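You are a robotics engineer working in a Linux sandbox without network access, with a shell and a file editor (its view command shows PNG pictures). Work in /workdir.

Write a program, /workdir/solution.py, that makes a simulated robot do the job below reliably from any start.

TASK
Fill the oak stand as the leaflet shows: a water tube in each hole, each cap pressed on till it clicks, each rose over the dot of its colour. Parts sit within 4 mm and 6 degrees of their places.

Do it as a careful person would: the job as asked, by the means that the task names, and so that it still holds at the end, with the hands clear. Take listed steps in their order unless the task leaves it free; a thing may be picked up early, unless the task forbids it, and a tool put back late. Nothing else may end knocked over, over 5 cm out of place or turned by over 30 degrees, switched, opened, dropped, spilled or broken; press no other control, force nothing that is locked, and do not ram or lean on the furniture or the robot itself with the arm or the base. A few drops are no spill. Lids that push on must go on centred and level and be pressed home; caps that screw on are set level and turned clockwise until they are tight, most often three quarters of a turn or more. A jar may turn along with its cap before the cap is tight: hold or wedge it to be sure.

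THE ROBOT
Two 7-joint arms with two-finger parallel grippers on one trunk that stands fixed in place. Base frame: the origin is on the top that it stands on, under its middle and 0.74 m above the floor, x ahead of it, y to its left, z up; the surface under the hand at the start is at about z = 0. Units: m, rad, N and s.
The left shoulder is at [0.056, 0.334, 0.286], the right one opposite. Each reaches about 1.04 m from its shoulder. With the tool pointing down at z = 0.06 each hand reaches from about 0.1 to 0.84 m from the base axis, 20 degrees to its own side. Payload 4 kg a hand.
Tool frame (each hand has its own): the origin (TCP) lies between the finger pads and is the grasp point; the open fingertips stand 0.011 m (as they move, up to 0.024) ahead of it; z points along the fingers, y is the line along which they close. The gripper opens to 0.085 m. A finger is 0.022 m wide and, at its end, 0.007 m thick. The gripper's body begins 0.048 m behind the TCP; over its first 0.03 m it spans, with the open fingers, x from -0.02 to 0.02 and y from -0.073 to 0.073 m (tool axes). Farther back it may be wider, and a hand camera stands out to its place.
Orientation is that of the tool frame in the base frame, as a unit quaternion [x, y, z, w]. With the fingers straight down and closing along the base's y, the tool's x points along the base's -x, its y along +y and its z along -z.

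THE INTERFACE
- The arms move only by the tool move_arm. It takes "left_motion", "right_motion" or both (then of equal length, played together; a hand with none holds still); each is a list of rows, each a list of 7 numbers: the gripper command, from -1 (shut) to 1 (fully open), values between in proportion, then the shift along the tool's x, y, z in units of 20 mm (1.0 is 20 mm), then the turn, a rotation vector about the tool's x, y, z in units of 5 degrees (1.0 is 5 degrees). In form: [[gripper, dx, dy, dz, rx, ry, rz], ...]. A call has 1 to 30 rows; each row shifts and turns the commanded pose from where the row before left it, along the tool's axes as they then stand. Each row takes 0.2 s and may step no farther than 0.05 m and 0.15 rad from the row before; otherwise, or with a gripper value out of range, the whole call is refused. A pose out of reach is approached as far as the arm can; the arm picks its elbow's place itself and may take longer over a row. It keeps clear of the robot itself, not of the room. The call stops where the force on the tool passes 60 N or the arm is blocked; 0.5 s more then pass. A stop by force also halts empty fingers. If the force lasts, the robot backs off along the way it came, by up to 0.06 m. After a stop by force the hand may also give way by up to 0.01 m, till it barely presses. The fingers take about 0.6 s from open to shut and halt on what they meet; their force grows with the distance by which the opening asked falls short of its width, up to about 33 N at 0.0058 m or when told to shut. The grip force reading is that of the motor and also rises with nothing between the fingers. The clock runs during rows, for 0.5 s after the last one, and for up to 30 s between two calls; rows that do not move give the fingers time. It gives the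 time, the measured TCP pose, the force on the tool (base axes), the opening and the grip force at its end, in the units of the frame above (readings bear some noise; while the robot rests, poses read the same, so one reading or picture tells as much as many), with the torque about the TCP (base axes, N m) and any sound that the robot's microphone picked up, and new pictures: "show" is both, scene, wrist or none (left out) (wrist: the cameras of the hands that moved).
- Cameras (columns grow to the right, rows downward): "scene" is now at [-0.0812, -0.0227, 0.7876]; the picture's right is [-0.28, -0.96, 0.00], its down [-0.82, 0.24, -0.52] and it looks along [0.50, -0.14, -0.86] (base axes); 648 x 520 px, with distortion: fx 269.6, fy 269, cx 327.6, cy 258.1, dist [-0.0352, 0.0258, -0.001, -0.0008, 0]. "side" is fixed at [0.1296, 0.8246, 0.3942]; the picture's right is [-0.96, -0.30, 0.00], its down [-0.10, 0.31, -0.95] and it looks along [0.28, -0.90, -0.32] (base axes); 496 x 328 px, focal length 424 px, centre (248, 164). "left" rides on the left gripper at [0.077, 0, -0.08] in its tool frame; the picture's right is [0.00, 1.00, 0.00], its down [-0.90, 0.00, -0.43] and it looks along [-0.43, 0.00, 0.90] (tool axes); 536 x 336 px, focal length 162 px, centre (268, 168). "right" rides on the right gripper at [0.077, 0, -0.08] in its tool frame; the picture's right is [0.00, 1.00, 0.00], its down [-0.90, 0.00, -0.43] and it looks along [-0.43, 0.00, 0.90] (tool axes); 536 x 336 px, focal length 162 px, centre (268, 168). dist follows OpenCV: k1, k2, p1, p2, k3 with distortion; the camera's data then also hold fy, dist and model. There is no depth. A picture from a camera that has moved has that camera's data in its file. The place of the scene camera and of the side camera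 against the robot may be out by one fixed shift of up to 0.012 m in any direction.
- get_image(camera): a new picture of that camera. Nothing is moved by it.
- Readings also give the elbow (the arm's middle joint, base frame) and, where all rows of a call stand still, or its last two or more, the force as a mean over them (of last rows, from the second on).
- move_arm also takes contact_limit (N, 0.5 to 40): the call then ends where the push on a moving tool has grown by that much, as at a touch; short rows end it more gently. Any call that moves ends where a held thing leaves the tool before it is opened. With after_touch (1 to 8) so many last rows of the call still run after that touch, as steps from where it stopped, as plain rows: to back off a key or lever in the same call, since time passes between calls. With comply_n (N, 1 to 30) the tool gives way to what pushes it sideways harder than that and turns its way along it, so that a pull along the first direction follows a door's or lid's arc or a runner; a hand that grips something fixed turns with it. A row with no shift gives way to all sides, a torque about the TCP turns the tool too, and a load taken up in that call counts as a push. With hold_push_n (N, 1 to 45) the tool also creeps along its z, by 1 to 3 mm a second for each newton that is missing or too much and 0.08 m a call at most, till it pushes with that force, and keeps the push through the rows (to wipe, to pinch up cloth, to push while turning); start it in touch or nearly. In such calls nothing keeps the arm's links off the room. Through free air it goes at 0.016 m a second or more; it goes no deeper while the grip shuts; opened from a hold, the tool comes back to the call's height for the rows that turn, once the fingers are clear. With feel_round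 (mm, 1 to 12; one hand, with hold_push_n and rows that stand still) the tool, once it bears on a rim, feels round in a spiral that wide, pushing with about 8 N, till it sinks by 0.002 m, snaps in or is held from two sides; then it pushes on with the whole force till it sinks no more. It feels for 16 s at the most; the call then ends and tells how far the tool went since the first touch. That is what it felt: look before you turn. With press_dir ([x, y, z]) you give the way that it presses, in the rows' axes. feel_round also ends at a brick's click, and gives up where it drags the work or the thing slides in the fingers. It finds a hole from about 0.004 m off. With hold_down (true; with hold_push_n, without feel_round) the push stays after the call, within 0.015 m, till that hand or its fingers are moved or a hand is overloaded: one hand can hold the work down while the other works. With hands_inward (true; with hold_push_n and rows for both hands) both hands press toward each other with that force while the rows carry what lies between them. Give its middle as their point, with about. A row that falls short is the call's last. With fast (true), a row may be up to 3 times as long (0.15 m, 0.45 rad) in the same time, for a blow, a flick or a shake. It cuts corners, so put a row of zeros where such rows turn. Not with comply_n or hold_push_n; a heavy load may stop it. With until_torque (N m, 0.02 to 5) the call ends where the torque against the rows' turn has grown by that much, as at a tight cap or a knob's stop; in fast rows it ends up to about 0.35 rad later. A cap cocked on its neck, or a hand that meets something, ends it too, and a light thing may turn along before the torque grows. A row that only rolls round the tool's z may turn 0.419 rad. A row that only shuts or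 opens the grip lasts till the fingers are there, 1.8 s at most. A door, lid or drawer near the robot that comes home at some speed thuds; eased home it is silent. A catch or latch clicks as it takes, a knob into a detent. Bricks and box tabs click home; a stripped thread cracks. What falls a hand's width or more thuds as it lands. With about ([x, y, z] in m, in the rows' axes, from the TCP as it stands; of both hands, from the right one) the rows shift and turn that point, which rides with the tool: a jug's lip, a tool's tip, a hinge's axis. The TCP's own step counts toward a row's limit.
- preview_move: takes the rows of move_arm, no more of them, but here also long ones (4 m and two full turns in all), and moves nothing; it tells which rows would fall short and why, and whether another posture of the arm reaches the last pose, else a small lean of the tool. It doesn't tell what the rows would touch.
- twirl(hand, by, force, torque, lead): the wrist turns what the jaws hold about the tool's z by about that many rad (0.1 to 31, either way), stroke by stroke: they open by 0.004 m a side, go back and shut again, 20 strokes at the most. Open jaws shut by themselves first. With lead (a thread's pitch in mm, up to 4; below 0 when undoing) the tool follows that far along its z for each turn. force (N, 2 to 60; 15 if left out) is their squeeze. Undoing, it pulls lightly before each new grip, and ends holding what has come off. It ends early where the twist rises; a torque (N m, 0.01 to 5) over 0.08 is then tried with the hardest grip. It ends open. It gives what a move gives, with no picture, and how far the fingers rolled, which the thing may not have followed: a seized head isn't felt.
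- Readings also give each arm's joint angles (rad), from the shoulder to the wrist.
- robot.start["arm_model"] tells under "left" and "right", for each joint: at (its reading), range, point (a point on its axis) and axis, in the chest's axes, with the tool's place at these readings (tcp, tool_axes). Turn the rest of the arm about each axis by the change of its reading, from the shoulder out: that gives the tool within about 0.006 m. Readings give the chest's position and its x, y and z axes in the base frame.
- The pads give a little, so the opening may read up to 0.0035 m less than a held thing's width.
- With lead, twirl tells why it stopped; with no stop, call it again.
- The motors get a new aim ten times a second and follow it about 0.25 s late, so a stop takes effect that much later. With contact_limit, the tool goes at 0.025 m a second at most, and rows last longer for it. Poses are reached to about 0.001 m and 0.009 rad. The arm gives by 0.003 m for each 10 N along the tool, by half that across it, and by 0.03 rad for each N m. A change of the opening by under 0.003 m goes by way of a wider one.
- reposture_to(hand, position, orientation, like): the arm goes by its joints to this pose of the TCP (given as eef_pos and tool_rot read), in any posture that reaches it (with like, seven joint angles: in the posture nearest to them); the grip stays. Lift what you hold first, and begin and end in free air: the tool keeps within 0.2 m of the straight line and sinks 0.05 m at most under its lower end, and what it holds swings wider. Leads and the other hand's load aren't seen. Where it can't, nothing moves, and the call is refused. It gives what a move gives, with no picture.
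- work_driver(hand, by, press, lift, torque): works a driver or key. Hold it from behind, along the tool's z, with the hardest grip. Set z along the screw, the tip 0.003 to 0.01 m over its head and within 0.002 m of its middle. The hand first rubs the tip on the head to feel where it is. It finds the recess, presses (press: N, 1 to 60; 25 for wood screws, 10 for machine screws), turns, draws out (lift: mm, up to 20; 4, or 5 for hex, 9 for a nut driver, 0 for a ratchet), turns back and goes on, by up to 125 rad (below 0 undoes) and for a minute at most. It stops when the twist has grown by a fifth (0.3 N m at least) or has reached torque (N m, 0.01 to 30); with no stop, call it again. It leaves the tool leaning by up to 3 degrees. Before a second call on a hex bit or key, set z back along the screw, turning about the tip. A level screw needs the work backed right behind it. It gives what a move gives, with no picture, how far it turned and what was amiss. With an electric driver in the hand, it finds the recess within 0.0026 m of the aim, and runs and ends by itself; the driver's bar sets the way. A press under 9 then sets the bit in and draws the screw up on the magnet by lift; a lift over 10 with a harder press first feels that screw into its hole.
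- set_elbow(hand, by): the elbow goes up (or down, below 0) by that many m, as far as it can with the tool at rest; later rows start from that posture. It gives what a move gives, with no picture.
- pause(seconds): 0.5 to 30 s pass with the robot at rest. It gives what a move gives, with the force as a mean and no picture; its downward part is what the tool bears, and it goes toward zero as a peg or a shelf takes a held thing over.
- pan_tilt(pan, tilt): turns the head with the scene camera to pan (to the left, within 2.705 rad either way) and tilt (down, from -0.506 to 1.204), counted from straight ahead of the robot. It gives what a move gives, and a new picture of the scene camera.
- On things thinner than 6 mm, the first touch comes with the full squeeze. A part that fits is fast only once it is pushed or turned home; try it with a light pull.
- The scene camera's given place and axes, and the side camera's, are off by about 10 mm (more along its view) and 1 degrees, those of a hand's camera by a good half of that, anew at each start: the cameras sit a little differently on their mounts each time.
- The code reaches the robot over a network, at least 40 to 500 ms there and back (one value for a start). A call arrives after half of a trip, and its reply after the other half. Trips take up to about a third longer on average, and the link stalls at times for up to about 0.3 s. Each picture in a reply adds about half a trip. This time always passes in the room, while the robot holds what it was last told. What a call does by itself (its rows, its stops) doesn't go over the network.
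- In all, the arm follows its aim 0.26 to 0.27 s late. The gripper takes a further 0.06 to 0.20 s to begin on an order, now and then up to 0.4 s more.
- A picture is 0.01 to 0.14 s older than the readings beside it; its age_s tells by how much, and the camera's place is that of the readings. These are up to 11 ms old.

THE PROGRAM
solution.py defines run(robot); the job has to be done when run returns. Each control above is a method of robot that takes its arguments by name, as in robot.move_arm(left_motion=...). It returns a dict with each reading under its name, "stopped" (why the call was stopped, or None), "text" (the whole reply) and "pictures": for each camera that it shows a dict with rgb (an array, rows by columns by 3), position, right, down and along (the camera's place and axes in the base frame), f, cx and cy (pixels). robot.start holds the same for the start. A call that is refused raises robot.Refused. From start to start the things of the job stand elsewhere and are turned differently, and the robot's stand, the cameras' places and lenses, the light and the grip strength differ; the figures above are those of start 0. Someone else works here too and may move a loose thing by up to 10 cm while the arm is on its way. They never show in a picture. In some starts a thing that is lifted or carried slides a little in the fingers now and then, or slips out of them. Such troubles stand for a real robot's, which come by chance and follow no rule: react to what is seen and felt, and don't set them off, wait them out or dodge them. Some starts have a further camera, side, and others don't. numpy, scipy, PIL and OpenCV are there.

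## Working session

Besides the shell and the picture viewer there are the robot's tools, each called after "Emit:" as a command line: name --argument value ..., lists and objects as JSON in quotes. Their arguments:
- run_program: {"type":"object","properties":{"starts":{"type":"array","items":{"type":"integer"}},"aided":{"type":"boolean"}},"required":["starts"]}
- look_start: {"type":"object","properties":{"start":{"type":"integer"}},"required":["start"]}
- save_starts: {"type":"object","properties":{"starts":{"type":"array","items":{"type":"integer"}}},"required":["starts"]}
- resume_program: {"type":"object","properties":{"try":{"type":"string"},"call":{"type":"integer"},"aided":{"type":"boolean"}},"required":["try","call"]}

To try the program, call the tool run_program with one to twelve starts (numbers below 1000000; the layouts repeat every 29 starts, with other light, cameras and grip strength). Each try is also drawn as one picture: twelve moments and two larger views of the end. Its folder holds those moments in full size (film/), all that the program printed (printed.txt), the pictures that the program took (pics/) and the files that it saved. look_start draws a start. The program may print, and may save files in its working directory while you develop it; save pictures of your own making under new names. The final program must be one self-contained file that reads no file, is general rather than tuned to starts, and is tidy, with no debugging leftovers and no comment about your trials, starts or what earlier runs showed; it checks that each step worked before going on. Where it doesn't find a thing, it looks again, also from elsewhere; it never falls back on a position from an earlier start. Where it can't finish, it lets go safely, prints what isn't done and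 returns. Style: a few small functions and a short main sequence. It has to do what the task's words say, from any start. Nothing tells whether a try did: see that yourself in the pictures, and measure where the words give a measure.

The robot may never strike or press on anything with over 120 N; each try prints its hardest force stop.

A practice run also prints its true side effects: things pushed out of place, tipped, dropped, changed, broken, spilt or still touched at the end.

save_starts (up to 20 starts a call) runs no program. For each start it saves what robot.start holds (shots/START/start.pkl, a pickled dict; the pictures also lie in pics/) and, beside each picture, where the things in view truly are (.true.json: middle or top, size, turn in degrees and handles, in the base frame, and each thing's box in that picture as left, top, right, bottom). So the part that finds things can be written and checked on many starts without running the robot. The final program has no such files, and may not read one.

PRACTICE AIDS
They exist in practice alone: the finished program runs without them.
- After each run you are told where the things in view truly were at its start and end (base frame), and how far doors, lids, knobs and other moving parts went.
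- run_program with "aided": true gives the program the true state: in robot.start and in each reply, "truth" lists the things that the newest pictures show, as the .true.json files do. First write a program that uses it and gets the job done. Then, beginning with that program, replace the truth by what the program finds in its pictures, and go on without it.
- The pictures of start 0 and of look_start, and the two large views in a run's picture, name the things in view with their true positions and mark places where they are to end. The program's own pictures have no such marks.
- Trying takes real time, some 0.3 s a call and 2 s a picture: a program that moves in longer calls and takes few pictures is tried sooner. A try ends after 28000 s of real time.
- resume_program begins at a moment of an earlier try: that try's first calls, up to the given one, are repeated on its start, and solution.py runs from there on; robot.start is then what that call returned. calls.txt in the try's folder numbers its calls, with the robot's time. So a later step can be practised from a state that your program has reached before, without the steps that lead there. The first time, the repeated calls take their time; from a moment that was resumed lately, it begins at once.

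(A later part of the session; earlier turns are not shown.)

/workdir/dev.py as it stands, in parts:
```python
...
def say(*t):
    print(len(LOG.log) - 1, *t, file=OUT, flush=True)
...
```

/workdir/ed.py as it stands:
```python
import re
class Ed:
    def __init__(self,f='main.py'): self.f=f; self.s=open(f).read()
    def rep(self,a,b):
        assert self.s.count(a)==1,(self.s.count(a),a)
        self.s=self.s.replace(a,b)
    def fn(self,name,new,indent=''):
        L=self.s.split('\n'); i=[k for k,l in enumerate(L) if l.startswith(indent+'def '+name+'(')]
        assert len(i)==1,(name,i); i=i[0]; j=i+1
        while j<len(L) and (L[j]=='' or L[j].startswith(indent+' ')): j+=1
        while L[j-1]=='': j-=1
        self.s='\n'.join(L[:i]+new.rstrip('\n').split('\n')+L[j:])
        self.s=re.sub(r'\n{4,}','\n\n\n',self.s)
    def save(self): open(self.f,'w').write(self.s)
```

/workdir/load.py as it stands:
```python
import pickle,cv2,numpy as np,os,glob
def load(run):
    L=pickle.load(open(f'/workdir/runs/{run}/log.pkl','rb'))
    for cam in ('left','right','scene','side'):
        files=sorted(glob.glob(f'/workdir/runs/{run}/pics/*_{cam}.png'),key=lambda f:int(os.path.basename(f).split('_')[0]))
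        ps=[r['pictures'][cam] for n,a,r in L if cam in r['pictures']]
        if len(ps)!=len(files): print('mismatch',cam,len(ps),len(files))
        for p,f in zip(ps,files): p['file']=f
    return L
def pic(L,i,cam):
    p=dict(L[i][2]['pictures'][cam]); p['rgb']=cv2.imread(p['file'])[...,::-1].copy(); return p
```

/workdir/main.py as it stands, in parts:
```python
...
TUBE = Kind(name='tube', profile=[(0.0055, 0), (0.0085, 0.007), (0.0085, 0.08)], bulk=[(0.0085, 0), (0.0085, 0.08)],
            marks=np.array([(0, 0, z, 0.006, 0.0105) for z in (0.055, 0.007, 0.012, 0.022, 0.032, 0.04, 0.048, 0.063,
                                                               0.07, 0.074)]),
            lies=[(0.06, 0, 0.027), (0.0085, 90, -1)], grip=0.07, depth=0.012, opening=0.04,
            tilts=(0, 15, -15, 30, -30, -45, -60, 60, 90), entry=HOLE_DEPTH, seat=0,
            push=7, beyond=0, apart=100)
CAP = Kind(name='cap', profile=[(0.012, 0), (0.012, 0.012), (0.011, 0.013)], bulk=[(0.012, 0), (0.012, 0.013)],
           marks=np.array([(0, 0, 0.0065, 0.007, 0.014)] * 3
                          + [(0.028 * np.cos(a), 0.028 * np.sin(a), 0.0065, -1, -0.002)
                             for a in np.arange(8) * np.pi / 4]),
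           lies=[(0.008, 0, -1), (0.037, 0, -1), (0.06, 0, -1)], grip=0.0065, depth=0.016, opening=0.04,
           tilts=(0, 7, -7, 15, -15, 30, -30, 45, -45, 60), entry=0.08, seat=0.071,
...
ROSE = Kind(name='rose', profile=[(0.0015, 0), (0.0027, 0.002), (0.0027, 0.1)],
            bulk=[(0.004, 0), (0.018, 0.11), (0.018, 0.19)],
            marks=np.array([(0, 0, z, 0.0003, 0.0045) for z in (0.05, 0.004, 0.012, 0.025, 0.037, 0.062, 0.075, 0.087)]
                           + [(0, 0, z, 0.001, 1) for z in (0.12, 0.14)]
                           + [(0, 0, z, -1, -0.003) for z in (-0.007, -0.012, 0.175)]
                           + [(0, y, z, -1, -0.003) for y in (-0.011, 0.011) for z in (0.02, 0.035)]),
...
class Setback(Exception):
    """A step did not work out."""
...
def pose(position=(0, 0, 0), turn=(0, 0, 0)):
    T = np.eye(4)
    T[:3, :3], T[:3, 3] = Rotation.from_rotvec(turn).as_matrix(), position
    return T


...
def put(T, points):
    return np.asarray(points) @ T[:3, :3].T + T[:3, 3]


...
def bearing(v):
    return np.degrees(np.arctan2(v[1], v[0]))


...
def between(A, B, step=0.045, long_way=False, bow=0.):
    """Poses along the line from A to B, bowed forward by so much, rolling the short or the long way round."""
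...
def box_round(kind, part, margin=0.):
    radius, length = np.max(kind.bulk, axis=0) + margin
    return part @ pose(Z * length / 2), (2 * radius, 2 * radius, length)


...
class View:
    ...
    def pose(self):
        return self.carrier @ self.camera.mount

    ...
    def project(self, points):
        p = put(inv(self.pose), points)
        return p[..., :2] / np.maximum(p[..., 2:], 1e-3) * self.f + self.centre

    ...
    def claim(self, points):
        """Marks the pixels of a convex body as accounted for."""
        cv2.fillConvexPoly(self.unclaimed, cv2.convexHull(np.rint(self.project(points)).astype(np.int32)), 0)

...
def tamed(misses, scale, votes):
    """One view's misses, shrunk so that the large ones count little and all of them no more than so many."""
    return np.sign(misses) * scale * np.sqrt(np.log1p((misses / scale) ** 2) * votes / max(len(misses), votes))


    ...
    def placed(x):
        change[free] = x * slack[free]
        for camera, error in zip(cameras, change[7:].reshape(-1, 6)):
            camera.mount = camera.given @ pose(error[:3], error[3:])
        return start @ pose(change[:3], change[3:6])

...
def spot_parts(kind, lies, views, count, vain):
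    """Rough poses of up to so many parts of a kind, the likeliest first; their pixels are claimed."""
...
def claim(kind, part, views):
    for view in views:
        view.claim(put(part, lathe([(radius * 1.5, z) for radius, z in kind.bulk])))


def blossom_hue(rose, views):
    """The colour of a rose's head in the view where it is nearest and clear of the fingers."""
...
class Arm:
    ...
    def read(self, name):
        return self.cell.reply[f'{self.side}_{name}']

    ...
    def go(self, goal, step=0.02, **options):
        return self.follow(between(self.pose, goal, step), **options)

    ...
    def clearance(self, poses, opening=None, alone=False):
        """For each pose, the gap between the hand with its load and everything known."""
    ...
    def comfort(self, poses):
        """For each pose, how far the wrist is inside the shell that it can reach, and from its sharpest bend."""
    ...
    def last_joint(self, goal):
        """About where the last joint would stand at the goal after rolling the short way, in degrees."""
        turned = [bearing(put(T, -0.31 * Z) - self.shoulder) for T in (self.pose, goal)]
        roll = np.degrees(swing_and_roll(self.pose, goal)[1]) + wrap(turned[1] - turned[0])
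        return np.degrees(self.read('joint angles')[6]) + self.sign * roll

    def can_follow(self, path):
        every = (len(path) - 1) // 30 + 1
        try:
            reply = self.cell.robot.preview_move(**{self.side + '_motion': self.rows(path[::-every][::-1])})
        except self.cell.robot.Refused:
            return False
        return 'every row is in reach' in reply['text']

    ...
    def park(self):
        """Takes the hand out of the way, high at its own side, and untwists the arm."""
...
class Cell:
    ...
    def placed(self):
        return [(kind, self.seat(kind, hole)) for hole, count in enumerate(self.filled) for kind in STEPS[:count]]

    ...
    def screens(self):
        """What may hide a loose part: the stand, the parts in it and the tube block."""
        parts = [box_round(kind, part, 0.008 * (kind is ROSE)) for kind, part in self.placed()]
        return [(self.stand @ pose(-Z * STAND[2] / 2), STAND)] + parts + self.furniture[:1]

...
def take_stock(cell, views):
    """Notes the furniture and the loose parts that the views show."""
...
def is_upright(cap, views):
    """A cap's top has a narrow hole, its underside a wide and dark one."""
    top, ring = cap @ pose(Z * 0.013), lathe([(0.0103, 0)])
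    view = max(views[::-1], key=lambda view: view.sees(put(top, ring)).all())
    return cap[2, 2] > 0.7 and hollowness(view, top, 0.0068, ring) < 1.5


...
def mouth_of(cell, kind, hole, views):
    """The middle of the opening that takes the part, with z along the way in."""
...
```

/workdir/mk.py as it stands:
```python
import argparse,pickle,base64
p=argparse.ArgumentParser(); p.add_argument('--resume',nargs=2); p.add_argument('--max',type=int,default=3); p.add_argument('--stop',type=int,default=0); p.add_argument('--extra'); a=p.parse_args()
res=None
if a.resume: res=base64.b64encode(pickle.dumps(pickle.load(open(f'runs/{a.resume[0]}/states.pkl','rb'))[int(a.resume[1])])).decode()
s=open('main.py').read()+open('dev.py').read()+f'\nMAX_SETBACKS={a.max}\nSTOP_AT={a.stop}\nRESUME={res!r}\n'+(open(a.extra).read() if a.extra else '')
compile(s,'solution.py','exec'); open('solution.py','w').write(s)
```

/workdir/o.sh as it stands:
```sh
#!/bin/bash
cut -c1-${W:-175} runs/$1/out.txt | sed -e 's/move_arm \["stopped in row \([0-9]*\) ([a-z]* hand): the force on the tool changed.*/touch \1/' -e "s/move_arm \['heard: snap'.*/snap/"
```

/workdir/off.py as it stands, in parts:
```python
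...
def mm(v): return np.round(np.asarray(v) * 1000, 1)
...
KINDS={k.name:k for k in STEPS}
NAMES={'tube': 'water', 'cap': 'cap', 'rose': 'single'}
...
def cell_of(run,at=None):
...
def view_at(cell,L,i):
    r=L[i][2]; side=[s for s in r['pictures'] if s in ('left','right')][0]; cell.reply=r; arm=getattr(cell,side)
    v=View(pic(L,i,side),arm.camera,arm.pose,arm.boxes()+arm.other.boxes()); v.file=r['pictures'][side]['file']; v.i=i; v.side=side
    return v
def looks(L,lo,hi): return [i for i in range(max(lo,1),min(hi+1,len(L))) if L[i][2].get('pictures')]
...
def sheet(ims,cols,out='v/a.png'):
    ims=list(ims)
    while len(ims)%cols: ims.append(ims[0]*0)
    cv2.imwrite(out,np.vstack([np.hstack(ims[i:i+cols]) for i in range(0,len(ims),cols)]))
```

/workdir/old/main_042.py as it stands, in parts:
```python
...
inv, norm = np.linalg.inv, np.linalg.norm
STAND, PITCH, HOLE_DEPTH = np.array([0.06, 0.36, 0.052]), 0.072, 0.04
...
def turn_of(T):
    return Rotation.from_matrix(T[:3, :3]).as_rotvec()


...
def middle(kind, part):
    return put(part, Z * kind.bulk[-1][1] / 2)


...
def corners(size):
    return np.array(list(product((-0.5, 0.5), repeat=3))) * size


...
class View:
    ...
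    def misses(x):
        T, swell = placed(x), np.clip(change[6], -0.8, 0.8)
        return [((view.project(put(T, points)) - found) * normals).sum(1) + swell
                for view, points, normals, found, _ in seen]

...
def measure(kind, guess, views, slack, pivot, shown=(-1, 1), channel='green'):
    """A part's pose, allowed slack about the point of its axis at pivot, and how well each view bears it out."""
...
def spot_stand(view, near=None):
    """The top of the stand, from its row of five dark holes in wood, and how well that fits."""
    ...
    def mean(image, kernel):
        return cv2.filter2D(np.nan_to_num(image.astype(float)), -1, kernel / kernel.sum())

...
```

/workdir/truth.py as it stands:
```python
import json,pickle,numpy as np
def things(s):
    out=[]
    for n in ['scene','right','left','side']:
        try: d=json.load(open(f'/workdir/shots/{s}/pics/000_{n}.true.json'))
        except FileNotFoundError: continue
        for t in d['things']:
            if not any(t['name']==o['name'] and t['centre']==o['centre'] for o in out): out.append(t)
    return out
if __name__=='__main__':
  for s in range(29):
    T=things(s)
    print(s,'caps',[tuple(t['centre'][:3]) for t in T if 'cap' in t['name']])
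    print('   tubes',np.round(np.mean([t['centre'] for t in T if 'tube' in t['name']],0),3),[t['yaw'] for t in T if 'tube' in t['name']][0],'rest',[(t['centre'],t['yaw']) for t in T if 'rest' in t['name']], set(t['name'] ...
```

```bash
cd /workdir && python3 - <<'E'
from ed import Ed
e=Ed()
e.rep("""        x = least_squares(lambda x: np.concatenate([tamed(miss, reach / 5, votes) for miss in misses(x)] + [x / 2]), x,
                          max_nfev=12).x
""","""        x = least_squares(lambda x: np.concatenate([tamed(miss, reach / 5, votes) for miss in misses(x)] + [x / 2]),
                          x, max_nfev=12).x
""")
e.save()
E
cat > t_c2.py <<'E'
from off import *
import sys,os,main,importlib.util
from multiprocessing import Pool
sp=importlib.util.spec_from_file_location('old','old/main_042.py'); old=importlib.util.module_from_spec(sp); sp.loader.exec_module(old)
def one(run):
    out=[]
    L=load(run); M=pickle.load(open(f'runs/{run}/meas.pkl','rb'))
    for name,guess,ids,slack,pivot,shown,r in M:
        k=KINDS[name]; c=middle(k,r[0])
        if c[2]>0.1: continue
        ts=[t for n,a,rr in L[ids[-1]:ids[0]-1:-1] for t in rr.get('truth') or [] if NAMES[name] in t['name']]
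        if not ts: continue
        t=min(ts,key=lambda t:norm(t['centre']-c))
        cell=cell_of(run,ids[-1]); vs=[view_at(cell,L,i) for i in ids]
        a=old.measure(getattr(old,name.upper()),guess,vs,slack,pivot,shown); b=measure(k,guess,vs,slack,pivot,shown)
        ea,eb=mm(middle(k,a[0])-t['centre']),mm(middle(k,b[0])-t['centre'])
        if abs(a[1]-b[1]).max()>0.15 or norm(ea-eb)>1.5: print(run,ids,name,ea,a[1],eb,b[1],flush=True)
        if norm(ea)<15: out.append((name+('S' if slack[0]==0.001 else '')+str(len(ids)),norm(ea[:2]),norm(eb[:2]),a[1].min(),b[1].min()))
    return out
if __name__=='__main__':
    runs=[r for r in sorted(os.listdir('runs')) if r>='036' and os.path.exists(f'runs/{r}/meas.pkl')]
    with Pool(2) as p: res=sum(p.map(one,runs,1),[])
    for n in sorted({r[0] for r in res}):
        a=np.array([r[1:] for r in res if r[0]==n]); print(n,len(a),*[np.percentile(a[:,k],[50,90,100] if k<2 else [0,5,25]) for k in range(4)])
E
cat > t_cal2.py <<'E'
from off import *
import sys,os,main,importlib.util
from multiprocessing import Pool
sp=importlib.util.spec_from_file_location('old','old/main_042.py'); old=importlib.util.module_from_spec(sp); sp.loader.exec_module(old)
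def one(run):
    L=load(run); S=pickle.load(open(f'runs/{run}/states.pkl','rb'))
    if not S or min(S)<40: return
    out=run
    for name,f,kw in (('old',old.fit,{}),('500',fit,dict(votes=500)),('100',fit,dict(votes=100))):
        cell=cell_of(run); ref=cell.stand
        for a in cell.arms: a.camera.mount=a.camera.given
        vs=[view_at(cell,L,i) for i in looks(L,1,min(S))]
        st,_=max((spot_stand(v,cell.stand) for v in vs[:6]),key=lambda f:f[1])
        t=time.time()
        T,sh=f(corners(STAND)-Z*STAND[2]/2,st,vs,(0.02,0.02,0,0,0,0.1),(-1e-4,1),channel='wood',reaches=(12,8,5,3,2,2),contrast=12,cameras=[a.camera for a in cell.arms],**kw)
        out+=f"\n  {name} {mm(T[:3,3]-ref[:3,3])} {sh.mean():.3f} "+' '.join(f'{mm((inv(a.camera.given)@a.camera.mount)[:3,3])}{np.degrees(turn_of(inv(a.camera.given)@a.camera.mount))}' for a in cell.arms)+f' {time.time()-t:.1f}s'
    print(out,flush=True)
if __name__=='__main__':
    runs=[r for r in sorted(os.listdir('runs')) if r>='041' and os.path.exists(f'runs/{r}/meas.pkl')]
    with Pool(2) as p: p.map(one,runs,1)
E
export OMP_NUM_THREADS=1; time python3 t_cal2.py; time timeout 400 python3 t_c2.py
```

```text
041_start12
  old [0. 0. 0.] 0.865 [ 1.2 -4.   5.8][ 0.35 -0.19  0.62] [3.  5.8 0.7][-0.19  0.44  0.23] 0.7s
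  500 [0. 0. 0.] 0.865 [ 1.2 -4.   5.8][ 0.35 -0.19  0.62] [3.  5.8 0.7][-0.19  0.44  0.23] 0.9s
  100 [ 0.  -0.1  0. ] 0.865 [ 1.1 -4.2  5.8][ 0.32 -0.17  0.66] [3.  5.7 0.8][-0.2   0.43  0.23] 0.9s
041_start20
  old [0. 0. 0.] 0.807 [  1.1  -1.1 -17.3][ 0.86 -0.    0.25] [0.5 0.7 0. ][ 0.31  0.09 -0.05] 0.8s
  500 [-0. -0.  0.] 0.807 [  1.1  -1.1 -17.3][ 0.85 -0.    0.25] [0.5 0.7 0. ][ 0.31  0.09 -0.05] 0.9s
  100 [0. 0. 0.] 0.806 [  1.   -0.8 -17.3][0.92 0.02 0.24] [0.5 0.7 0. ][ 0.3   0.1  -0.08] 1.0s
042_start323
  old [0. 0. 0.] 0.794 [ 2.3 -0.9 -4. ][-0.3   0.01 -0.19] [3.2 2.4 5.2][-0.27 -0.39  0.26] 0.7s
  500 [-0. -0.  0.] 0.794 [ 2.3 -0.9 -4. ][-0.3   0.01 -0.19] [3.2 2.4 5.2][-0.27 -0.39  0.26] 0.8s
  100 [0. 0. 0.] 0.794 [ 2.4 -0.9 -3.9][-0.29 -0.   -0.2 ] [3.2 2.4 5.2][-0.28 -0.4   0.27] 0.8s
042_start327
  old [0. 0. 0.] 0.817 [ 0.1 -0.2 -2.2][-0.7  -0.23 -0.34] [ 5.2  6.6 12.2][ 0.04 -0.03 -0.04] 0.8s
  500 [-0.  0.  0.] 0.817 [ 0.1 -0.2 -2.2][-0.69 -0.23 -0.34] [ 5.2  6.6 12.2][ 0.04 -0.03 -0.04] 0.8s
  100 [ 0. -0.  0.] 0.817 [ 0.  -0.1 -2.1][-0.68 -0.2  -0.34] [ 5.2  6.6 12.2][ 0.04 -0.03 -0.05] 0.8s
042_start328
  old [0. 0. 0.] 0.806 [-5.1  4.8  2.1][-0.23  0.28  0.46] [-5.6 -1.5 -0.9][ 0.08 -0.62  0.28] 0.8s
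  500 [-0. -0.  0.] 0.806 [-5.1  4.8  2.1][-0.23  0.28  0.46] [-5.6 -1.5 -0.9][ 0.08 -0.62  0.28] 1.0s
  100 [-0.  0.  0.] 0.806 [-5.1  4.7  2.2][-0.25  0.28  0.47] [-5.6 -1.4 -0.8][ 0.09 -0.62  0.26] 1.0s
042_start331
  old [0. 0. 0.] 0.881 [3.  0.5 7. ][ 0.15  0.1  -0.42] [ 4.1 -1.1  8.1][-0.13 -0.29  0.06] 0.8s
  500 [-0. -0.  0.] 0.881 [3.  0.5 7. ][ 0.15  0.1  -0.42] [ 4.1 -1.1  8.1][-0.13 -0.29  0.06] 1.0s
  100 [0. 0. 0.] 0.884 [3.  0.6 7.1][ 0.16  0.1  -0.43] [ 4.1 -1.2  8.1][-0.15 -0.3   0.06] 0.9s
042_start339
  old [0. 0. 0.] 0.827 [-1.2 -1.2  0.4][ 0.3  -0.04 -0.06] [-5.5 -5.9 -4.7][ 0.36 -0.28  0.08] 0.7s
  500 [-0. -0.  0.] 0.827 [-1.2 -1.2  0.4][ 0.3  -0.04 -0.06] [-5.5 -5.9 -4.7][ 0.36 -0.28  0.08] 0.9s
  100 [0. 0. 0.] 0.826 [-1.2 -1.2  0.3][ 0.31 -0.05 -0.07] [-5.5 -6.  -4.7][ 0.34 -0.28  0.05] 1.0s
042_start341
  old [0. 0. 0.] 0.765 [-5.1  0.5  7.6][ 0.46 -0.14 -0.08] [-4.4 -1.4 -6.8][ 0.24 -0.1  -0.16] 0.8s
  500 [0. 0. 0.] 0.765 [-5.1  0.5  7.6][ 0.46 -0.14 -0.09] [-4.4 -1.4 -6.8][ 0.24 -0.1  -0.16] 0.9s
  100 [0. 0. 0.] 0.765 [-5.2  0.7  7.6][ 0.53 -0.14 -0.08] [-4.4 -1.4 -6.8][ 0.26 -0.1  -0.18] 0.9s
036_start26 [283, 285] cap [-0.  -0.2  3.2] [1. 1.] [ 0.1 -0.3  1.6] [1. 1.]
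036_start8 [378] rose [ 9.8 -0.9 -0.9] [0.95] [-1.2 -0.2 -0.3] [0.96]
036_start26 [462, 464] cap [ 1.  -0.4 -0.9] [1.   0.98] [0.6 0.  0.5] [1. 1.]
037_start2 [266, 268] tube [ 46.3  47.4 -77.9] [0.74 0.56] [20.1 48.6 -7.7] [0.71 0.  ]
037_start2 [293, 295] tube [ 45.5  47.  -75.5] [0.74 0.59] [19.9 46.7 -8. ] [0.66 0.  ]
037_start9 [238, 240] tube [ 0.3 -0.5 -2. ] [1. 1.] [-0.7 -0.6  0.2] [1. 1.]
037_start2 [318, 320] tube [ 0.2 -0.5  0.8] [1.   0.95] [-0.3 -0.3  2.8] [0.93 0.95]
037_start9 [267, 269] tube [-0.2  0.1  1.8] [1.   0.91] [-0.4  0.1  3.6] [1.   0.88]
037_start2 [423, 424] tube [-1.2 -0.4 -1.2] [0.97 1.  ] [-0.1 -0.3 -1.4] [1.   0.79]
037_start2 [635, 636] tube [-2.4 -0.7 -0.9] [1.   0.96] [-0.7 -0.3 -1.1] [1. 1.]
037_start9 [705, 707] cap [-0.9 -0.4 -1.3] [0.62 0.67] [-13.   14.  -28.4] [0.28 0.32]
037_start9 [1002, 1004] cap [ 0.1 -0.   1.7] [0.86 0.98] [  1.9  -0.3 -13.1] [0.54 0.96]
037_start9 [1017, 1018] tube [2.2 3.1 6.3] [0.32 0.49] [1.8 2.2 3.9] [0.21 0.47]
037_start9 [1028, 1029] tube [-0.3 -0.8  7.4] [0.5  0.56] [-0.  -0.6  2.1] [0.46 0.55]
037_start9 [1031, 1032] tube [  5.6   1.  -18.3] [1.   0.32] [ 0.3 -0.3 -3.6] [0.96 0.14]
037_start9 [1034, 1035] tube [0.8 3.7 4. ] [0.22 0.61] [0.  1.6 2.4] [0.26 0.5 ]
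037_start9 [1037, 1038] tube [ 0.1 -1.5  3.9] [0.28 0.6 ] [ 0.1 -1.2  1.5] [0.33 0.57]
037_start9 [1045, 1046] tube [-0.7 -1.7  6.6] [0.14 0.52] [-0.9 -1.1 -0.1] [0.2  0.39]
037_start9 [1056, 1057] tube [ 2.  -0.   9.4] [0.12 0.53] [-1.1 -1.4  4.2] [0.08 0.49]
037_start2 [1186] rose [  3.1  -5.1 -27.9] [0.77] [  9.4 -18.8 -27. ] [0.61]
037_start2 [1186, 1188] rose [-10.4  13.5 -29.3] [0.4  0.09] [-11.   11.6 -29.2] [0.29 0.1 ]
037_start2 [1325] rose [  3.   13.3 -36.3] [0.41] [ 12.8  -3.4 -38.3] [0.38]
038_start3 [90] tube [-0.8  0.1  2.9] [1.] [-0.6  0.   1. ] [1.]
038_start26 [247, 248] tube [ 0.  -0.5 -0.9] [0.97 0.98] [ 0.1 -0.6 -1. ] [1.   0.71]
038_start26 [360, 363] cap [-0.6  0.1  6.8] [1. 1.] [-0.3 -0.3  1.6] [1. 1.]
038_start3 [325, 326] tube [-2.8 -1.  -0.6] [1. 1.] [-1.1 -0.4 -0.6] [1. 1.]
038_start9 [450, 453] cap [-0.2  0.6  4.7] [1. 1.] [ 0.2  0.3 -1.3] [0.96 1.  ]
039_start4 [365] tube [-1.3 -2.  -2.2] [0.97] [ 0.3 -0.7 -0.7] [0.88]
039_start4 [458, 461] cap [ 1.7  0.6 -2. ] [0.61 0.95] [-0.7  0.1 -2. ] [1.   0.36]
039_start8 [203, 206] tube [ 0.2 -0.7 -3. ] [1. 1.] [ 0.  -0.6 -1.2] [1. 1.]
039_start4 [660] cap [-4.3  2.4 -3. ] [0.4] [ 0.  -0.7 -3. ] [0.44]
039_start4 [827, 830] cap [ 2.1  0.8 -3. ] [0.46 1.  ] [ 0.6  0.3 -3. ] [1.   0.45]
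039_start4 [906] tube [ 0.3  0.2 -6.2] [0.88] [ 0.5  0.5 -0.8] [0.83]
039_start4 [937, 940] cap [ 1.7 -0.3 -3. ] [0.49 1.  ] [ 0.5  0.3 -3. ] [1.   0.54]
039_start4 [985, 988] cap [-0.   2.3 -3. ] [0.72 1.  ] [-0.2  1.4 -3. ] [1.   0.64]
040_start4 [88] cap [ 0.1 -0.7 -3. ] [0.45] [-4.6  2.3 -3. ] [0.38]
040_start4 [357] tube [-2.3 -2.  -3.3] [0.79] [-0.   0.3 -1.2] [0.69]
041_start12 [248] tube [ 12.3 148.3  33. ] [0.72] [ 40.8 147.3  33. ] [0.09]
041_start12 [248, 251] tube [  9.4 148.3  42.2] [0.78 0.07] [ 12.2 148.4  33.3] [0.72 0.  ]
040_start4 [513, 514] tube [ 0.9 -0.5 -0.9] [1.   0.82] [-0.5  0.1 -1. ] [1.   0.84]
041_start12 [298] tube [  1.5 -74.5  -0.6] [0.05] [  0.1 -72.8   0. ] [0.]
041_start12 [351] tube [  0.1 -72.8   0. ] [0.] [  1.1 -72.4  -3.6] [0.04]
041_start12 [383] tube [228.8 -27.9  -7. ] [0.41] [232.3 -26.1  -7. ] [0.39]
041_start20 [774] tube [-2.1  4.2  0.8] [0.96] [-1.5  1.8  0.7] [0.96]
cap1 127 [0.61 2.58 4.92] [0.58 2.54 5.14] [0.35 0.42 0.94] [0.35 0.42 0.94]
cap2 104 [0.52 1.49 4.69] [ 0.51  1.41 19.1 ] [0.   0.29 0.89] [0.   0.28 0.83]
rose1 46 [1.01 3.05 9.84] [1.01 2.67 3.45] [0.82 0.86 0.97] [0.82 0.85 0.96]
rose2 46 [0.95 3.1  4.12] [0.97 3.15 4.12] [0.73 0.8  0.89] [0.76 0.83 0.91]
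tube1 157 [ 1.34  7.64 11.45] [ 1.32  7.64 10.4 ] [0.71 0.83 0.92] [0.62 0.81 0.92]
tube2 102 [ 0.6   1.92 10.05] [0.59 1.61 9.9 ] [0.56 0.87 0.94] [0.56 0.86 0.93]
tubeS1 118 [0.71 1.12 4.7 ] [0.71 1.14 2.34] [0.71 0.73 0.92] [0.69 0.73 0.91]
tubeS2 95 [0.8  1.58 3.8 ] [0.64 1.2  2.84] [0.12 0.32 0.69] [0.08 0.32 0.68]
real	0m27.977s
user	0m48.064s
sys	0m5.324s

real	1m27.198s
user	2m37.166s
sys	0m1.222s
```

```bash
cd /workdir && W=260 ./o.sh 042_start328 | awk '$1>=448' | grep -v "seated\|hollow\|watch\|touch"| head -60; cat t_stock.py
```

```text
450 STATE [2, 2, 2, 2, 2] t=745 cpu 52
454 PICK rose 0 right (355, -90) [ 166.2 -434.6   32.1] lean 93.5@-12 t=752
455   measure rose [ 167.5 -436.1   32. ] lean 93.5@-12 moved [-0.  -0.9  1.6] turned 0.3 [0.86] 
458   measure rose [ 167.6 -435.4   32. ] lean 93.5@-12 moved [-0.   0.8  0. ] turned 0.1 [0.82 0.84] 
462   closed 39.1 42.4 9.9
463   picked 42.4 9.5
466   carried [172.9   5.9 311.1] cam 20 42.4 9.7 [-0.4  1.  -1.1  2.2 -0.9  0.9 -0.6]
470   measure rose [163.7  12.7 140.5] lean 1.1@41 moved [-0.5 -0.5 -1.5] turned 0.9 [0.98 1.  ] 
475   push True foot [  1.   -0.3 -81.2] F [1.2, -0.4, 0.6]
485 STATE [3, 2, 2, 2, 2] t=794 cpu 54
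489 PICK rose 1 right (0, -90) [ 205.6 -218.1   32.1] lean 93.5@-8 t=806
490   measure rose [ 209.4 -219.9   31.8] lean 93.5@-7 moved [-0.  -0.5  4. ] turned 0.9 [0.99] 
493   measure rose [ 209.6 -220.1   31.8] lean 93.5@-7 moved [-0.   0.3  0.2] turned 0.5 [0.96 0.96] 
497   closed 36.9 40.2 9.4
498   picked 40.2 8.9
500   carried [175.  -69.  308.5] cam -178 40.2 8.8 [ 0.2  0.7  0.2  2.3 -1.   1.8 -0.1]
504   measure rose [168.  -60.7 142.5] lean 1.7@151 moved [0.1 1.7 0.5] turned 1.9 [0.85 1.  ] 
509   push True foot [ -0.4  -0.3 -78.9] F [0.1, 0.4, -0.7]
520 STATE [3, 3, 2, 2, 2] t=847 cpu 55
520 SETBACK no rose was seen
545 STOCK 6 r[291, -314, 26]3/0.01 r[277, -379, 26]4/0.05 r[246, -527, 26]2/0.10
545 STATE [3, 3, 2, 2, 2] t=890 cpu 70
548 PICK rose 2 right (0, -90) [ 153.7 -507.1   32.1] lean 93.5@-12 t=909
549   measure rose [ 154.3 -508.7   32. ] lean 93.5@-10 moved [-0. -0.  1.] turned 1.6 [0.77] 
552   measure rose [ 154.5 -508.9   32. ] lean 93.5@-10 moved [0.  0.3 0.2] turned 0.5 [0.72 1.  ] 
557   closed 36.3 39.7 9.3
558   picked 39.7 9.9
561   carried [ 175.2 -140.5  308.6] cam 99 39.7 9.1 [-0.4  0.7 -0.3  2.3 -0.7  1.6 -0.3]
565   measure rose [ 165.2 -130.4  140.7] lean 0.6@72 moved [ 0.2 -0.1 -0.8] turned 0.7 [0.83 1.  ] 
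570   push True foot [ -0.1   2.2 -80.1] F [-0.4, -0.3, 0.2]
580 STATE [3, 3, 3, 2, 2] t=952 cpu 71
584 PICK rose 3 right (355, -90) [ 198.7 -294.6   32.1] lean 93.5@-12 t=964
585   measure rose [ 199.4 -292.2   32. ] lean 93.5@-12 moved [-0.   2.7  0.2] turned 0.2 [0.96] 
588   measure rose [ 199.9 -292.3   32. ] lean 93.5@-11 moved [0.  0.5 0.6] turned 0.6 [0.94 0.84] 
592   closed 36.3 39.6 8.9
593   picked 39.5 8.5
595   carried [ 172.7 -209.8  309.7] cam -99 39.5 8.8 [-0.3  0.7  0.2  2.3 -0.5  1.8  0. ]
599   measure rose [ 137.1 -162.4  141.4] lean 14.9@-53 moved [ 4.3  0.1 -5. ] turned 15.2 [1. 1.] 
602   measure rose [ 165.3 -201.8  141.1] lean 0.4@-104 moved [-0.9  0.   0.2] turned 0.2 [0.9 1. ] 
606   push True foot [  1.    0.7 -78.4] F [0.0, -0.1, 0.1]
614 STATE [3, 3, 3, 3, 2] t=1005 cpu 72
618 PICK rose 4 right (0, -90) [ 183.1 -365.6   32.1] lean 93.5@-8 t=1016
619   measure rose [ 181.3 -364.9   32.2] lean 93.5@-9 moved [ 0.  -0.1 -1.9] turned 0.5 [0.96] 
622   measure rose [ 181.7 -364.7   32.1] lean 93.5@-8 moved [0.  0.8 0.3] turned 0.7 [0.71 0.94] 
627   closed 32.3 35.2 6.9
628   picked 35.2 7.3
630   carried [ 171.  -287.2  310.1] cam 164 35.2 7.0 [-0.7  0.7  0.3  2.3 -0.4  1.8  0.1]
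634   measure rose [ 166.3 -272.5  141.4] lean 0.9@-40 moved [-2.2 -0.7  0.3] turned 0.8 [0.83 0.98] 
639   push True foot [  0.4   0.1 -79.1] F [0.4, -0.8, 0.1]
from off import *
import sys,main
def stock(run,end):
    L=load(run); cell=cell_of(run,end); vs=[view_at(cell,L,i) for i in looks(L,end-22,end)[-6:]]
    t=time.process_time(); take_stock(cell,vs); t=time.process_time()-t
    tr={}
    for v in vs:
        for x in L[v.i][2].get('truth') or []: tr[(x['name'],*np.round(x['centre'],3))]=x
    out=[]
    for k,p,c in cell.loose:
        ts=[x for x in tr.values() if NAMES[k.name] in x['name']]; m=middle(k,p); x=min(ts,key=lambda x:norm(x['centre']-m))
        if norm(x['centre']-m)>0.011 or abs(angle(p[:3,2],Z)-x['tilt'])>4: out.append(f"{k.name}{np.rint(m*1000).astype(int).tolist()} lean {angle(p[:3,2],Z):.0f}@{bearing(p[:3,2]):.0f} err {mm(m-x['centre']).round()} true {x['tilt']}@{x['yaw']+90}")
    print(run,end,len(cell.loose),'%.0fs'%t,*out,flush=True)
    return cell,vs
if __name__=='__main__':
    for run in sys.argv[1:]:
        for l in open(f'runs/{run}/out.txt'):
            if ' STOCK ' in l and int(l.split()[0])>70: stock(run,int(l.split()[0]))
```

```bash
cd /workdir && cat > t_y.py <<'E'
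from off import *
import sys
run=sys.argv[1]; L=load(run); ims=[]
for end in map(int,sys.argv[2:]):
    cell=cell_of(run,end); vs=[view_at(cell,L,i) for i in looks(L,end-25,end)[-6:]]
    take_stock(cell,vs)
    roses=[(p,c) for k,p,c in cell.loose if k is ROSE]
    print(end,[(mm(middle(ROSE,p)),int(norm(cell.dots-c,axis=1).argmin())) for p,c in roses])
    cen=np.mean([middle(ROSE,p) for p,c in roses],axis=0)
    for v in sorted(vs,key=lambda v:norm(v.pose[:3,3]-cen))[:2]:
        im=cv2.imread(v.file); m=im.copy(); m[v.inset>0]=(0,255,0)
        for a in (im,m):
            a=cv2.resize(a,None,fx=3,fy=3,interpolation=cv2.INTER_NEAREST)
            for p,c in roses:
                for z,col in ((0,(0,0,255)),(0.1,(255,0,0)),(0.17,(255,0,255))):
                    cv2.circle(a,tuple(np.rint((v.project(put(p,Z*z))+0.5)*3).astype(int)),3,col,-1)
            c=np.rint(v.project(cen)*3).astype(int); a=cv2.copyMakeBorder(a,400,400,400,400,0)
            ims.append(a[c[1]+400-230:c[1]+400+230,c[0]+400-230:c[0]+400+230])
sheet(ims,4)
E
python3 t_y.py 042_start328 232 260 545
```

```text
232 [(array([ 293.9, -314.3,   26.3]), 3), (array([ 302.3, -230.6,   26.3]), 1), (array([ 277. , -378.8,   26.3]), 4), (array([ 286.4, -459.3,   26.3]), 0), (array([ 243.9, -526.8,   26.3]), 2)]
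260 [(array([ 299.5, -231.3,   26.3]), 1), (array([ 291.4, -314.3,   26.3]), 3), (array([ 274.5, -378.8,   26.3]), 4), (array([ 258.9, -454.3,   26.3]), 0), (array([ 278.9, -531.8,   26.3]), 0)]
545 [(array([ 291.4, -314.3,   26.3]), 3), (array([ 277. , -378.8,   26.3]), 4), (array([ 246.4, -526.8,   26.3]), 2)]
```

View /workdir/v/a.png

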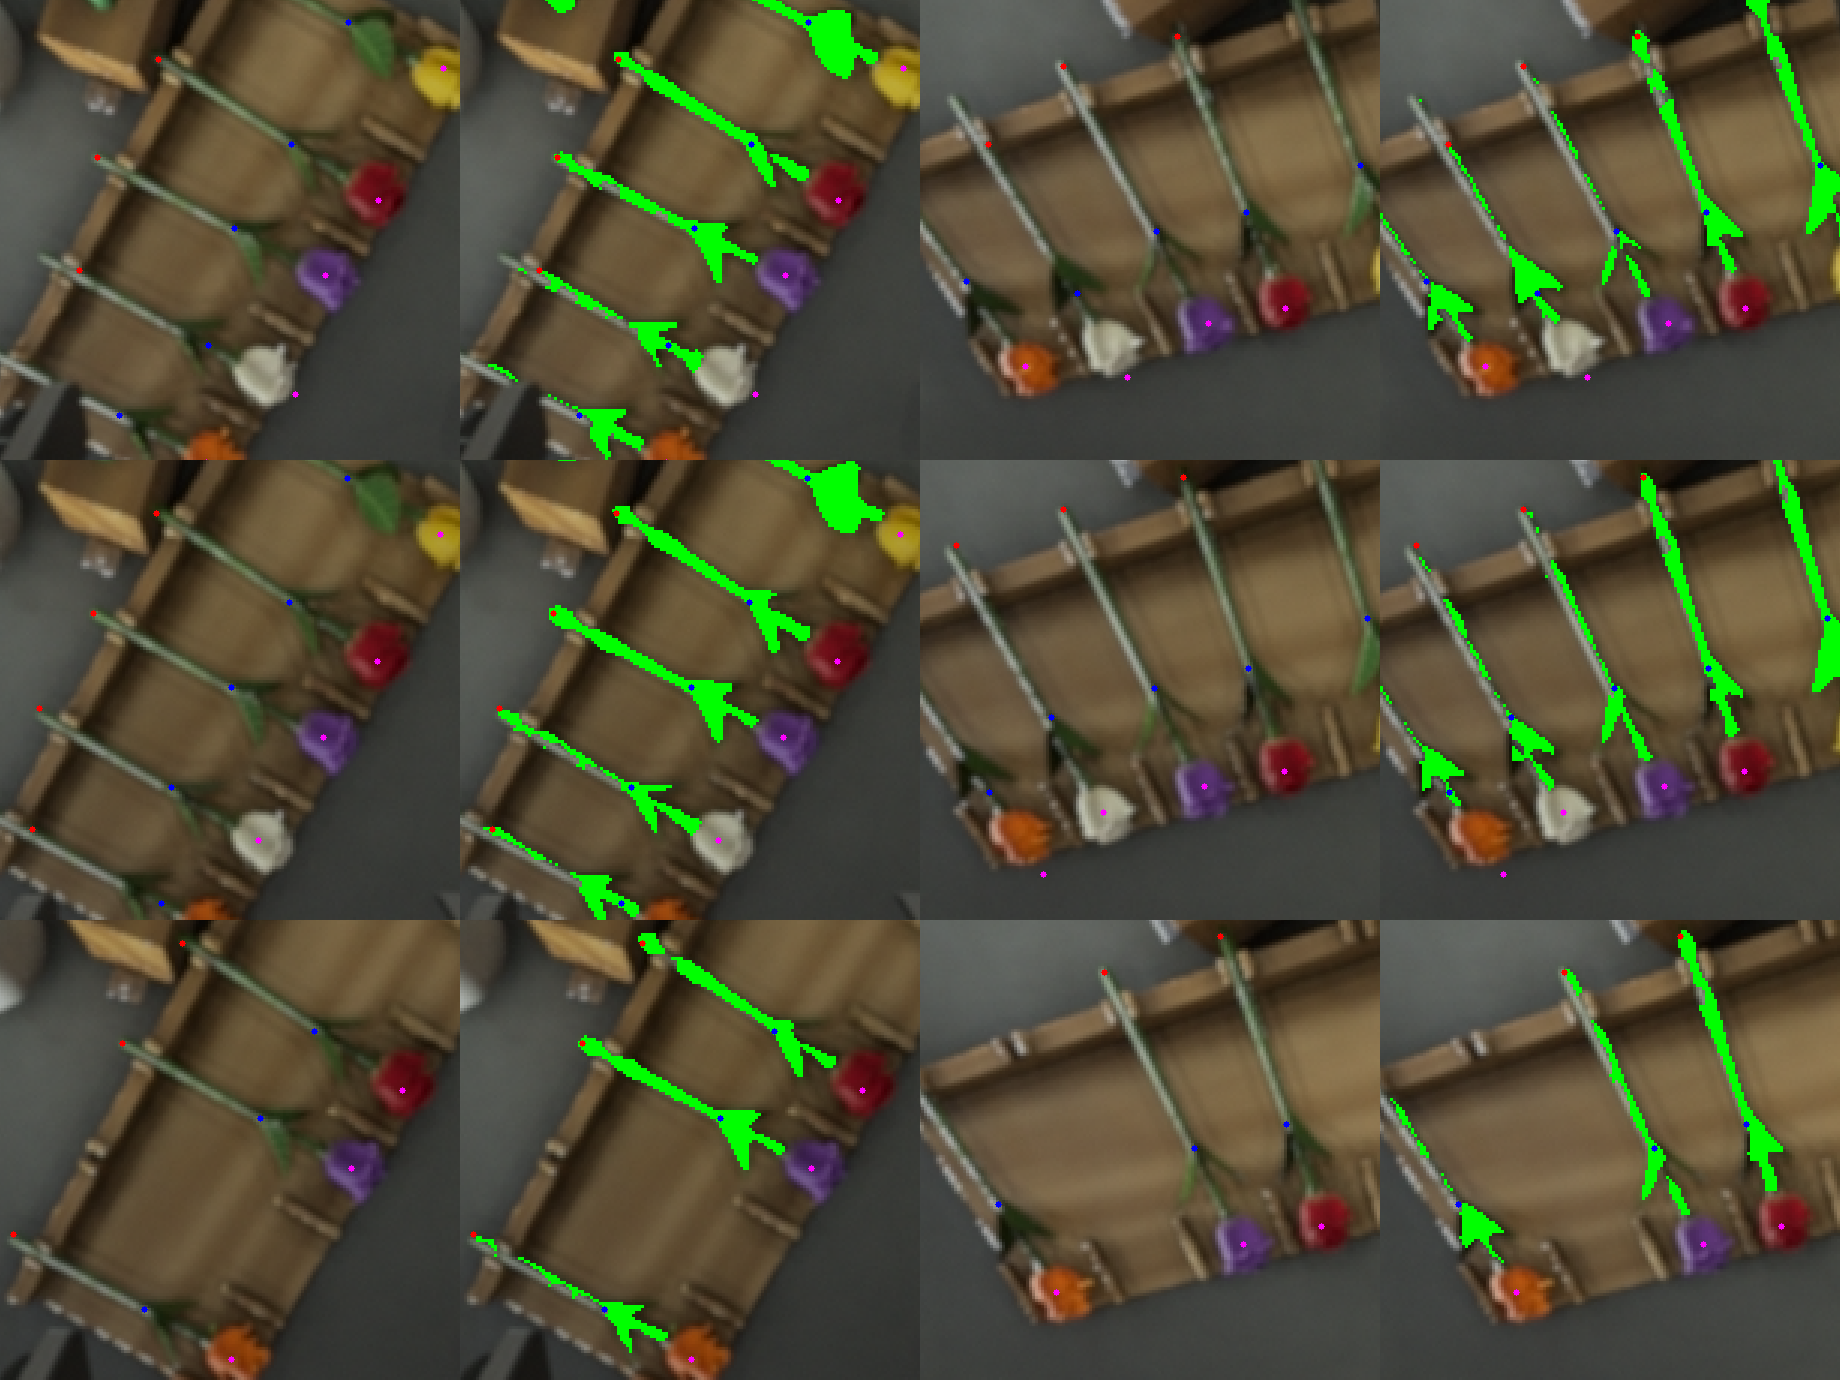

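```bash
cd /workdir && cat > t_r.py <<'E'
from off import *
import sys,main,os
from multiprocessing import Pool
def marks(green,clear):
    return np.array([(0, 0, z, 0.0003, 0.0045) for z in (0.05, 0.004, 0.012, 0.025, 0.037, 0.062, 0.075, 0.087)]
                           + [(0, 0, z, 0.001, 1) for z in green]
                           + [(0, 0, z, -1, -0.003) for z in clear]
                           + [(0, y, z, -1, -0.003) for y in (-0.011, 0.011) for z in (0.02, 0.035)])
V={'old':marks((0.12,0.14),(-0.007,-0.012,0.175)),'a':marks((0.12,0.132,0.138,0.144),(-0.007,-0.012,0.175)),'b':marks((0.12,0.132,0.138,0.144),(-0.007,-0.012,0.165,0.175)),
 'c':marks((0.12,0.13,0.135,0.14,0.145),(-0.007,-0.012,0.165,0.175))}
def one(job):
    run,end=job; L=load(run); cell=cell_of(run,end); vs=[view_at(cell,L,i) for i in looks(L,end-25,end)[-6:]] if end>70 else [view_at(cell,L,i) for i in looks(L,1,end)[:6]]
    tr={}
    for v in vs:
        for x in L[v.i][2].get('truth') or []:
            if 'single' in x['name']: tr[tuple(np.round(x['centre'],3))]=x
    out={}
    for n,m in V.items():
        R=ROSE._replace(marks=m)
        for v in vs: v.unclaimed[:]=1
        for kind,part in cell.placed(): claim(kind,part,vs)
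        for kind,part,_ in cell.loose:
            if kind is TUBE: claim(kind,part,vs)
        ps_=spot_parts(R,R.lies[:1],vs,sum(c<3 for c in cell.filled),[])
        out[n]=[(middle(R,p),min([norm(np.array(c)-middle(R,p)) for c in tr],default=np.nan),int(norm(cell.dots-blossom_hue(p,vs),axis=1).argmin())) for p in ps_]
    want=sorted(h for h in range(5) if cell.filled[h]<3)
    bad={n:([round(1000*e) for _,e,_ in o if e>0.009],sorted(c for *_,c in o)) for n,o in out.items() if sorted(c for *_,c in o)!=want or any(e>0.009 for _,e,_ in o)}
    if bad: print(run,end,want,bad,flush=True)
    return out
if __name__=='__main__':
    jobs=[(run,int(l.split()[0])) for run in sorted(os.listdir('runs')) if run>='030' and os.path.exists(f'runs/{run}/states.pkl') and os.path.exists(f'runs/{run}/out.txt') for l in [l for l in open(f'runs/{run}/out.txt') if ' STOCK ' in l][:3] if int(l.split()[0])>40]
    print(len(jobs))
    with Pool(2) as p: res=p.map(one,jobs,1)
    for n in V: 
        e=np.array([x[1] for r in res for x in r[n]]); print(n,len(e),np.nanpercentile(e*1000,[50,90,97]))
E
cat > t_h.py <<'E'
from off import *
import sys,main,os,re
for run in sorted(os.listdir('runs')):
    if run<'030' or not os.path.exists(f'runs/{run}/meas.pkl'): continue
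    L=load(run); M=pickle.load(open(f'runs/{run}/meas.pkl','rb'))
    picks=[(int(l.split()[0]),int(l.split()[3])) for l in open(f'runs/{run}/out.txt') if 'PICK rose' in l]
    for name,guess,ids,slack,pivot,shown,r in M:
        if name=='rose' and slack[3]==0.06 and len(ids)==2:
            hole=[h for i,h in picks if i<=ids[0]][-1]; cell=cell_of(run,ids[-1]); vs=[view_at(cell,L,i) for i in ids]
            row=[]
            for use in (vs[:1],vs[1:],vs):
                d=norm(cell.dots-blossom_hue(r[0],use),axis=1); row.append(f'{d.argmin()}/{d.min():.2f}/{np.sort(d)[1]:.2f}'+('!!' if d.argmin()!=hole else '  '))
            print(run,ids,hole,*row)
E
export OMP_NUM_THREADS=1; python3 t_h.py | awk '{print}' > v/h.txt; wc -l v/h.txt; grep '!!' v/h.txt; sort -k8 -t' ' v/h.txt | awk '{split($NF,a,"/"); print a[3]-a[2], $0}' | sort -n | head -8; time timeout 500 python3 t_r.py
```

```text
79 v/h.txt
0.16 038_start3 [407, 410] 1 1/0.16/0.29   1/0.14/0.30   1/0.14/0.30  
0.17 042_start323 [406, 409] 1 1/0.15/0.32   1/0.15/0.32   1/0.15/0.32  
0.17 042_start341 [2493, 2496] 1 1/0.17/0.28   1/0.14/0.31   1/0.14/0.31  
0.2 036_start8 [409, 411] 1 1/0.11/0.32   1/0.11/0.31   1/0.11/0.31  
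0.2 042_start327 [456, 459] 1 1/0.12/0.32   1/0.12/0.32   1/0.12/0.32  
0.24 036_start16 [399, 401] 1 1/0.13/0.33   1/0.11/0.35   1/0.11/0.35  
0.25 042_start328 [490, 493] 1 1/0.17/0.31   1/0.11/0.36   1/0.11/0.36  
0.25 042_start331 [421, 424] 1 1/0.09/0.36   1/0.10/0.35   1/0.10/0.35  
58
042_start328 62 [0, 1, 2, 3, 4] {'old': ([], [0, 0, 1, 3, 4])}
042_start328 260 [0, 1, 2, 3, 4] {'old': ([], [0, 0, 1, 3, 4])}
042_start339 62 [0, 1, 2, 3, 4] {'old': ([], [0, 0, 1, 2, 3])}
old 290 [3.43 5.04 6.18]
a 290 [2.68 4.59 5.73]
b 290 [2.68 4.59 5.73]
c 290 [2.68 4.69 5.93]
real	7m2.546s
user	13m44.396s
sys	0m3.046s
```

```bash
cd /workdir && python3 - <<'E'
from ed import Ed
e=Ed()
e.rep("for z in (0.12, 0.14)]","for z in (0.12, 0.132, 0.138, 0.144)]")
e.rep("from itertools import product","from itertools import islice, product")
e.fn('route','''    def free_paths(self, goal, long_way):
        """A free path up, across and down to the goal for each height that has one, the lowest first."""
        start = self.pose
        margin = min(0.012, *self.clearance([start, goal]) - 0.002)
        lowest = max(min(start[2, 3], goal[2, 3]), 0.13)
        for height in [lowest] + [h for h in (0.17, 0.22, 0.3, 0.38) if h > lowest + 0.02]:
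            ways_up = [[pose(way * max(height - T[2, 3], 0) / way[2]) @ T for way in (Z, -T[:3, 2]) if way[2] > 0.45]
                       for T in (start, goal)]
            paths = (between(start, A) + between(A, B, long_way=long_way, bow=bow) + between(B, goal)
                     for bow, A, B in product((0, 0.06, 0.14), *ways_up))
            yield from islice((p for p in paths if self.comfort(p).min() > -0.03 and self.clearance(p).min() > margin), 1)

    def route(self, goal, then=()):
        """A free path to the goal from which the poses in then can be reached; it spares the last joint if it can."""
        joint = abs(self.last_joint(goal))
        onward = [T for A, B in zip([goal, *then], then) for T in between(A, B)]
        for long_way in [joint > 180] + [joint <= 180] * int(abs(joint - 180) < 35):
            for path in islice(self.free_paths(goal, long_way), 3):
                if self.can_follow(path + onward):
                    return path
''','    ')
e.rep('''            yield from islice((p for p in paths if self.comfort(p).min() > -0.03 and self.clearance(p).min() > margin), 1)
''','''            free = (path for path in paths if self.comfort(path).min() > -0.03 and self.clearance(path).min() > margin)
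            yield from islice(free, 1)
''')
e.rep('''        hold, mouth = inv(arm.pose) @ part, mouth_of(arm.cell, kind, hole, views)
''','''        for view in views:
            view.screens.append(box_round(kind, part, 0.002))
        hold, mouth = inv(arm.pose) @ part, mouth_of(arm.cell, kind, hole, views)
''')
e.rep('''    if kind is CAP and not is_upright(seen, views):
''','''    if kind is ROSE and cell.hole_for(blossom_hue(seen, views)) != hole:
        cell.vain.append((kind, put(part, kind.marks[0, :3])))
        raise Setback('the rose is of another colour')
    if kind is CAP and not is_upright(seen, views):
''')
e.rep('''    def placed(self):
''','''    def hole_for(self, colour):
        return norm(self.dots - colour, axis=1).argmin()

    def placed(self):
''')
e.rep("(colour is None or norm(cell.dots - colour, axis=1).argmin() == hole)","(colour is None or cell.hole_for(colour) == hole)")
e.rep('''        cell.vain.append((kind, put(part, kind.marks[0, :3])))
        raise Setback('the rose is of another colour')''','''        raise Setback('the rose is of another colour')''')
e.save()
E
cat > x4.py <<'E'
def experiment(cell):
    arm=cell.left
    def st(t): 
        say(t,mm(arm.pose[:3,3]),round(bearing(arm.pose[:3,0])),np.round(arm.read('joint angles'),2),arm.read('elbow'),'up ok',arm.can_follow(between(arm.pose,pose(Z*0.15)@arm.pose)), 'home', arm.route(arm.home) is not None)
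    st('start')
    for k in range(2):
        cell.reply=cell.robot.set_elbow(hand='left',by=0.2); st('elbow')
    for k in range(4):
        arm.go(arm.pose@pose(turn=Z*np.radians(15)*-np.sign(arm.read('joint angles')[6])*arm.sign)); st('rolled')
    cell.reply=cell.robot.set_elbow(hand='left',by=0.2); st('elbow')
    arm.park(); st('parked')
E
python3 mk.py --resume 042_start341 314 --extra x4.py
```

```text
(no output)
```

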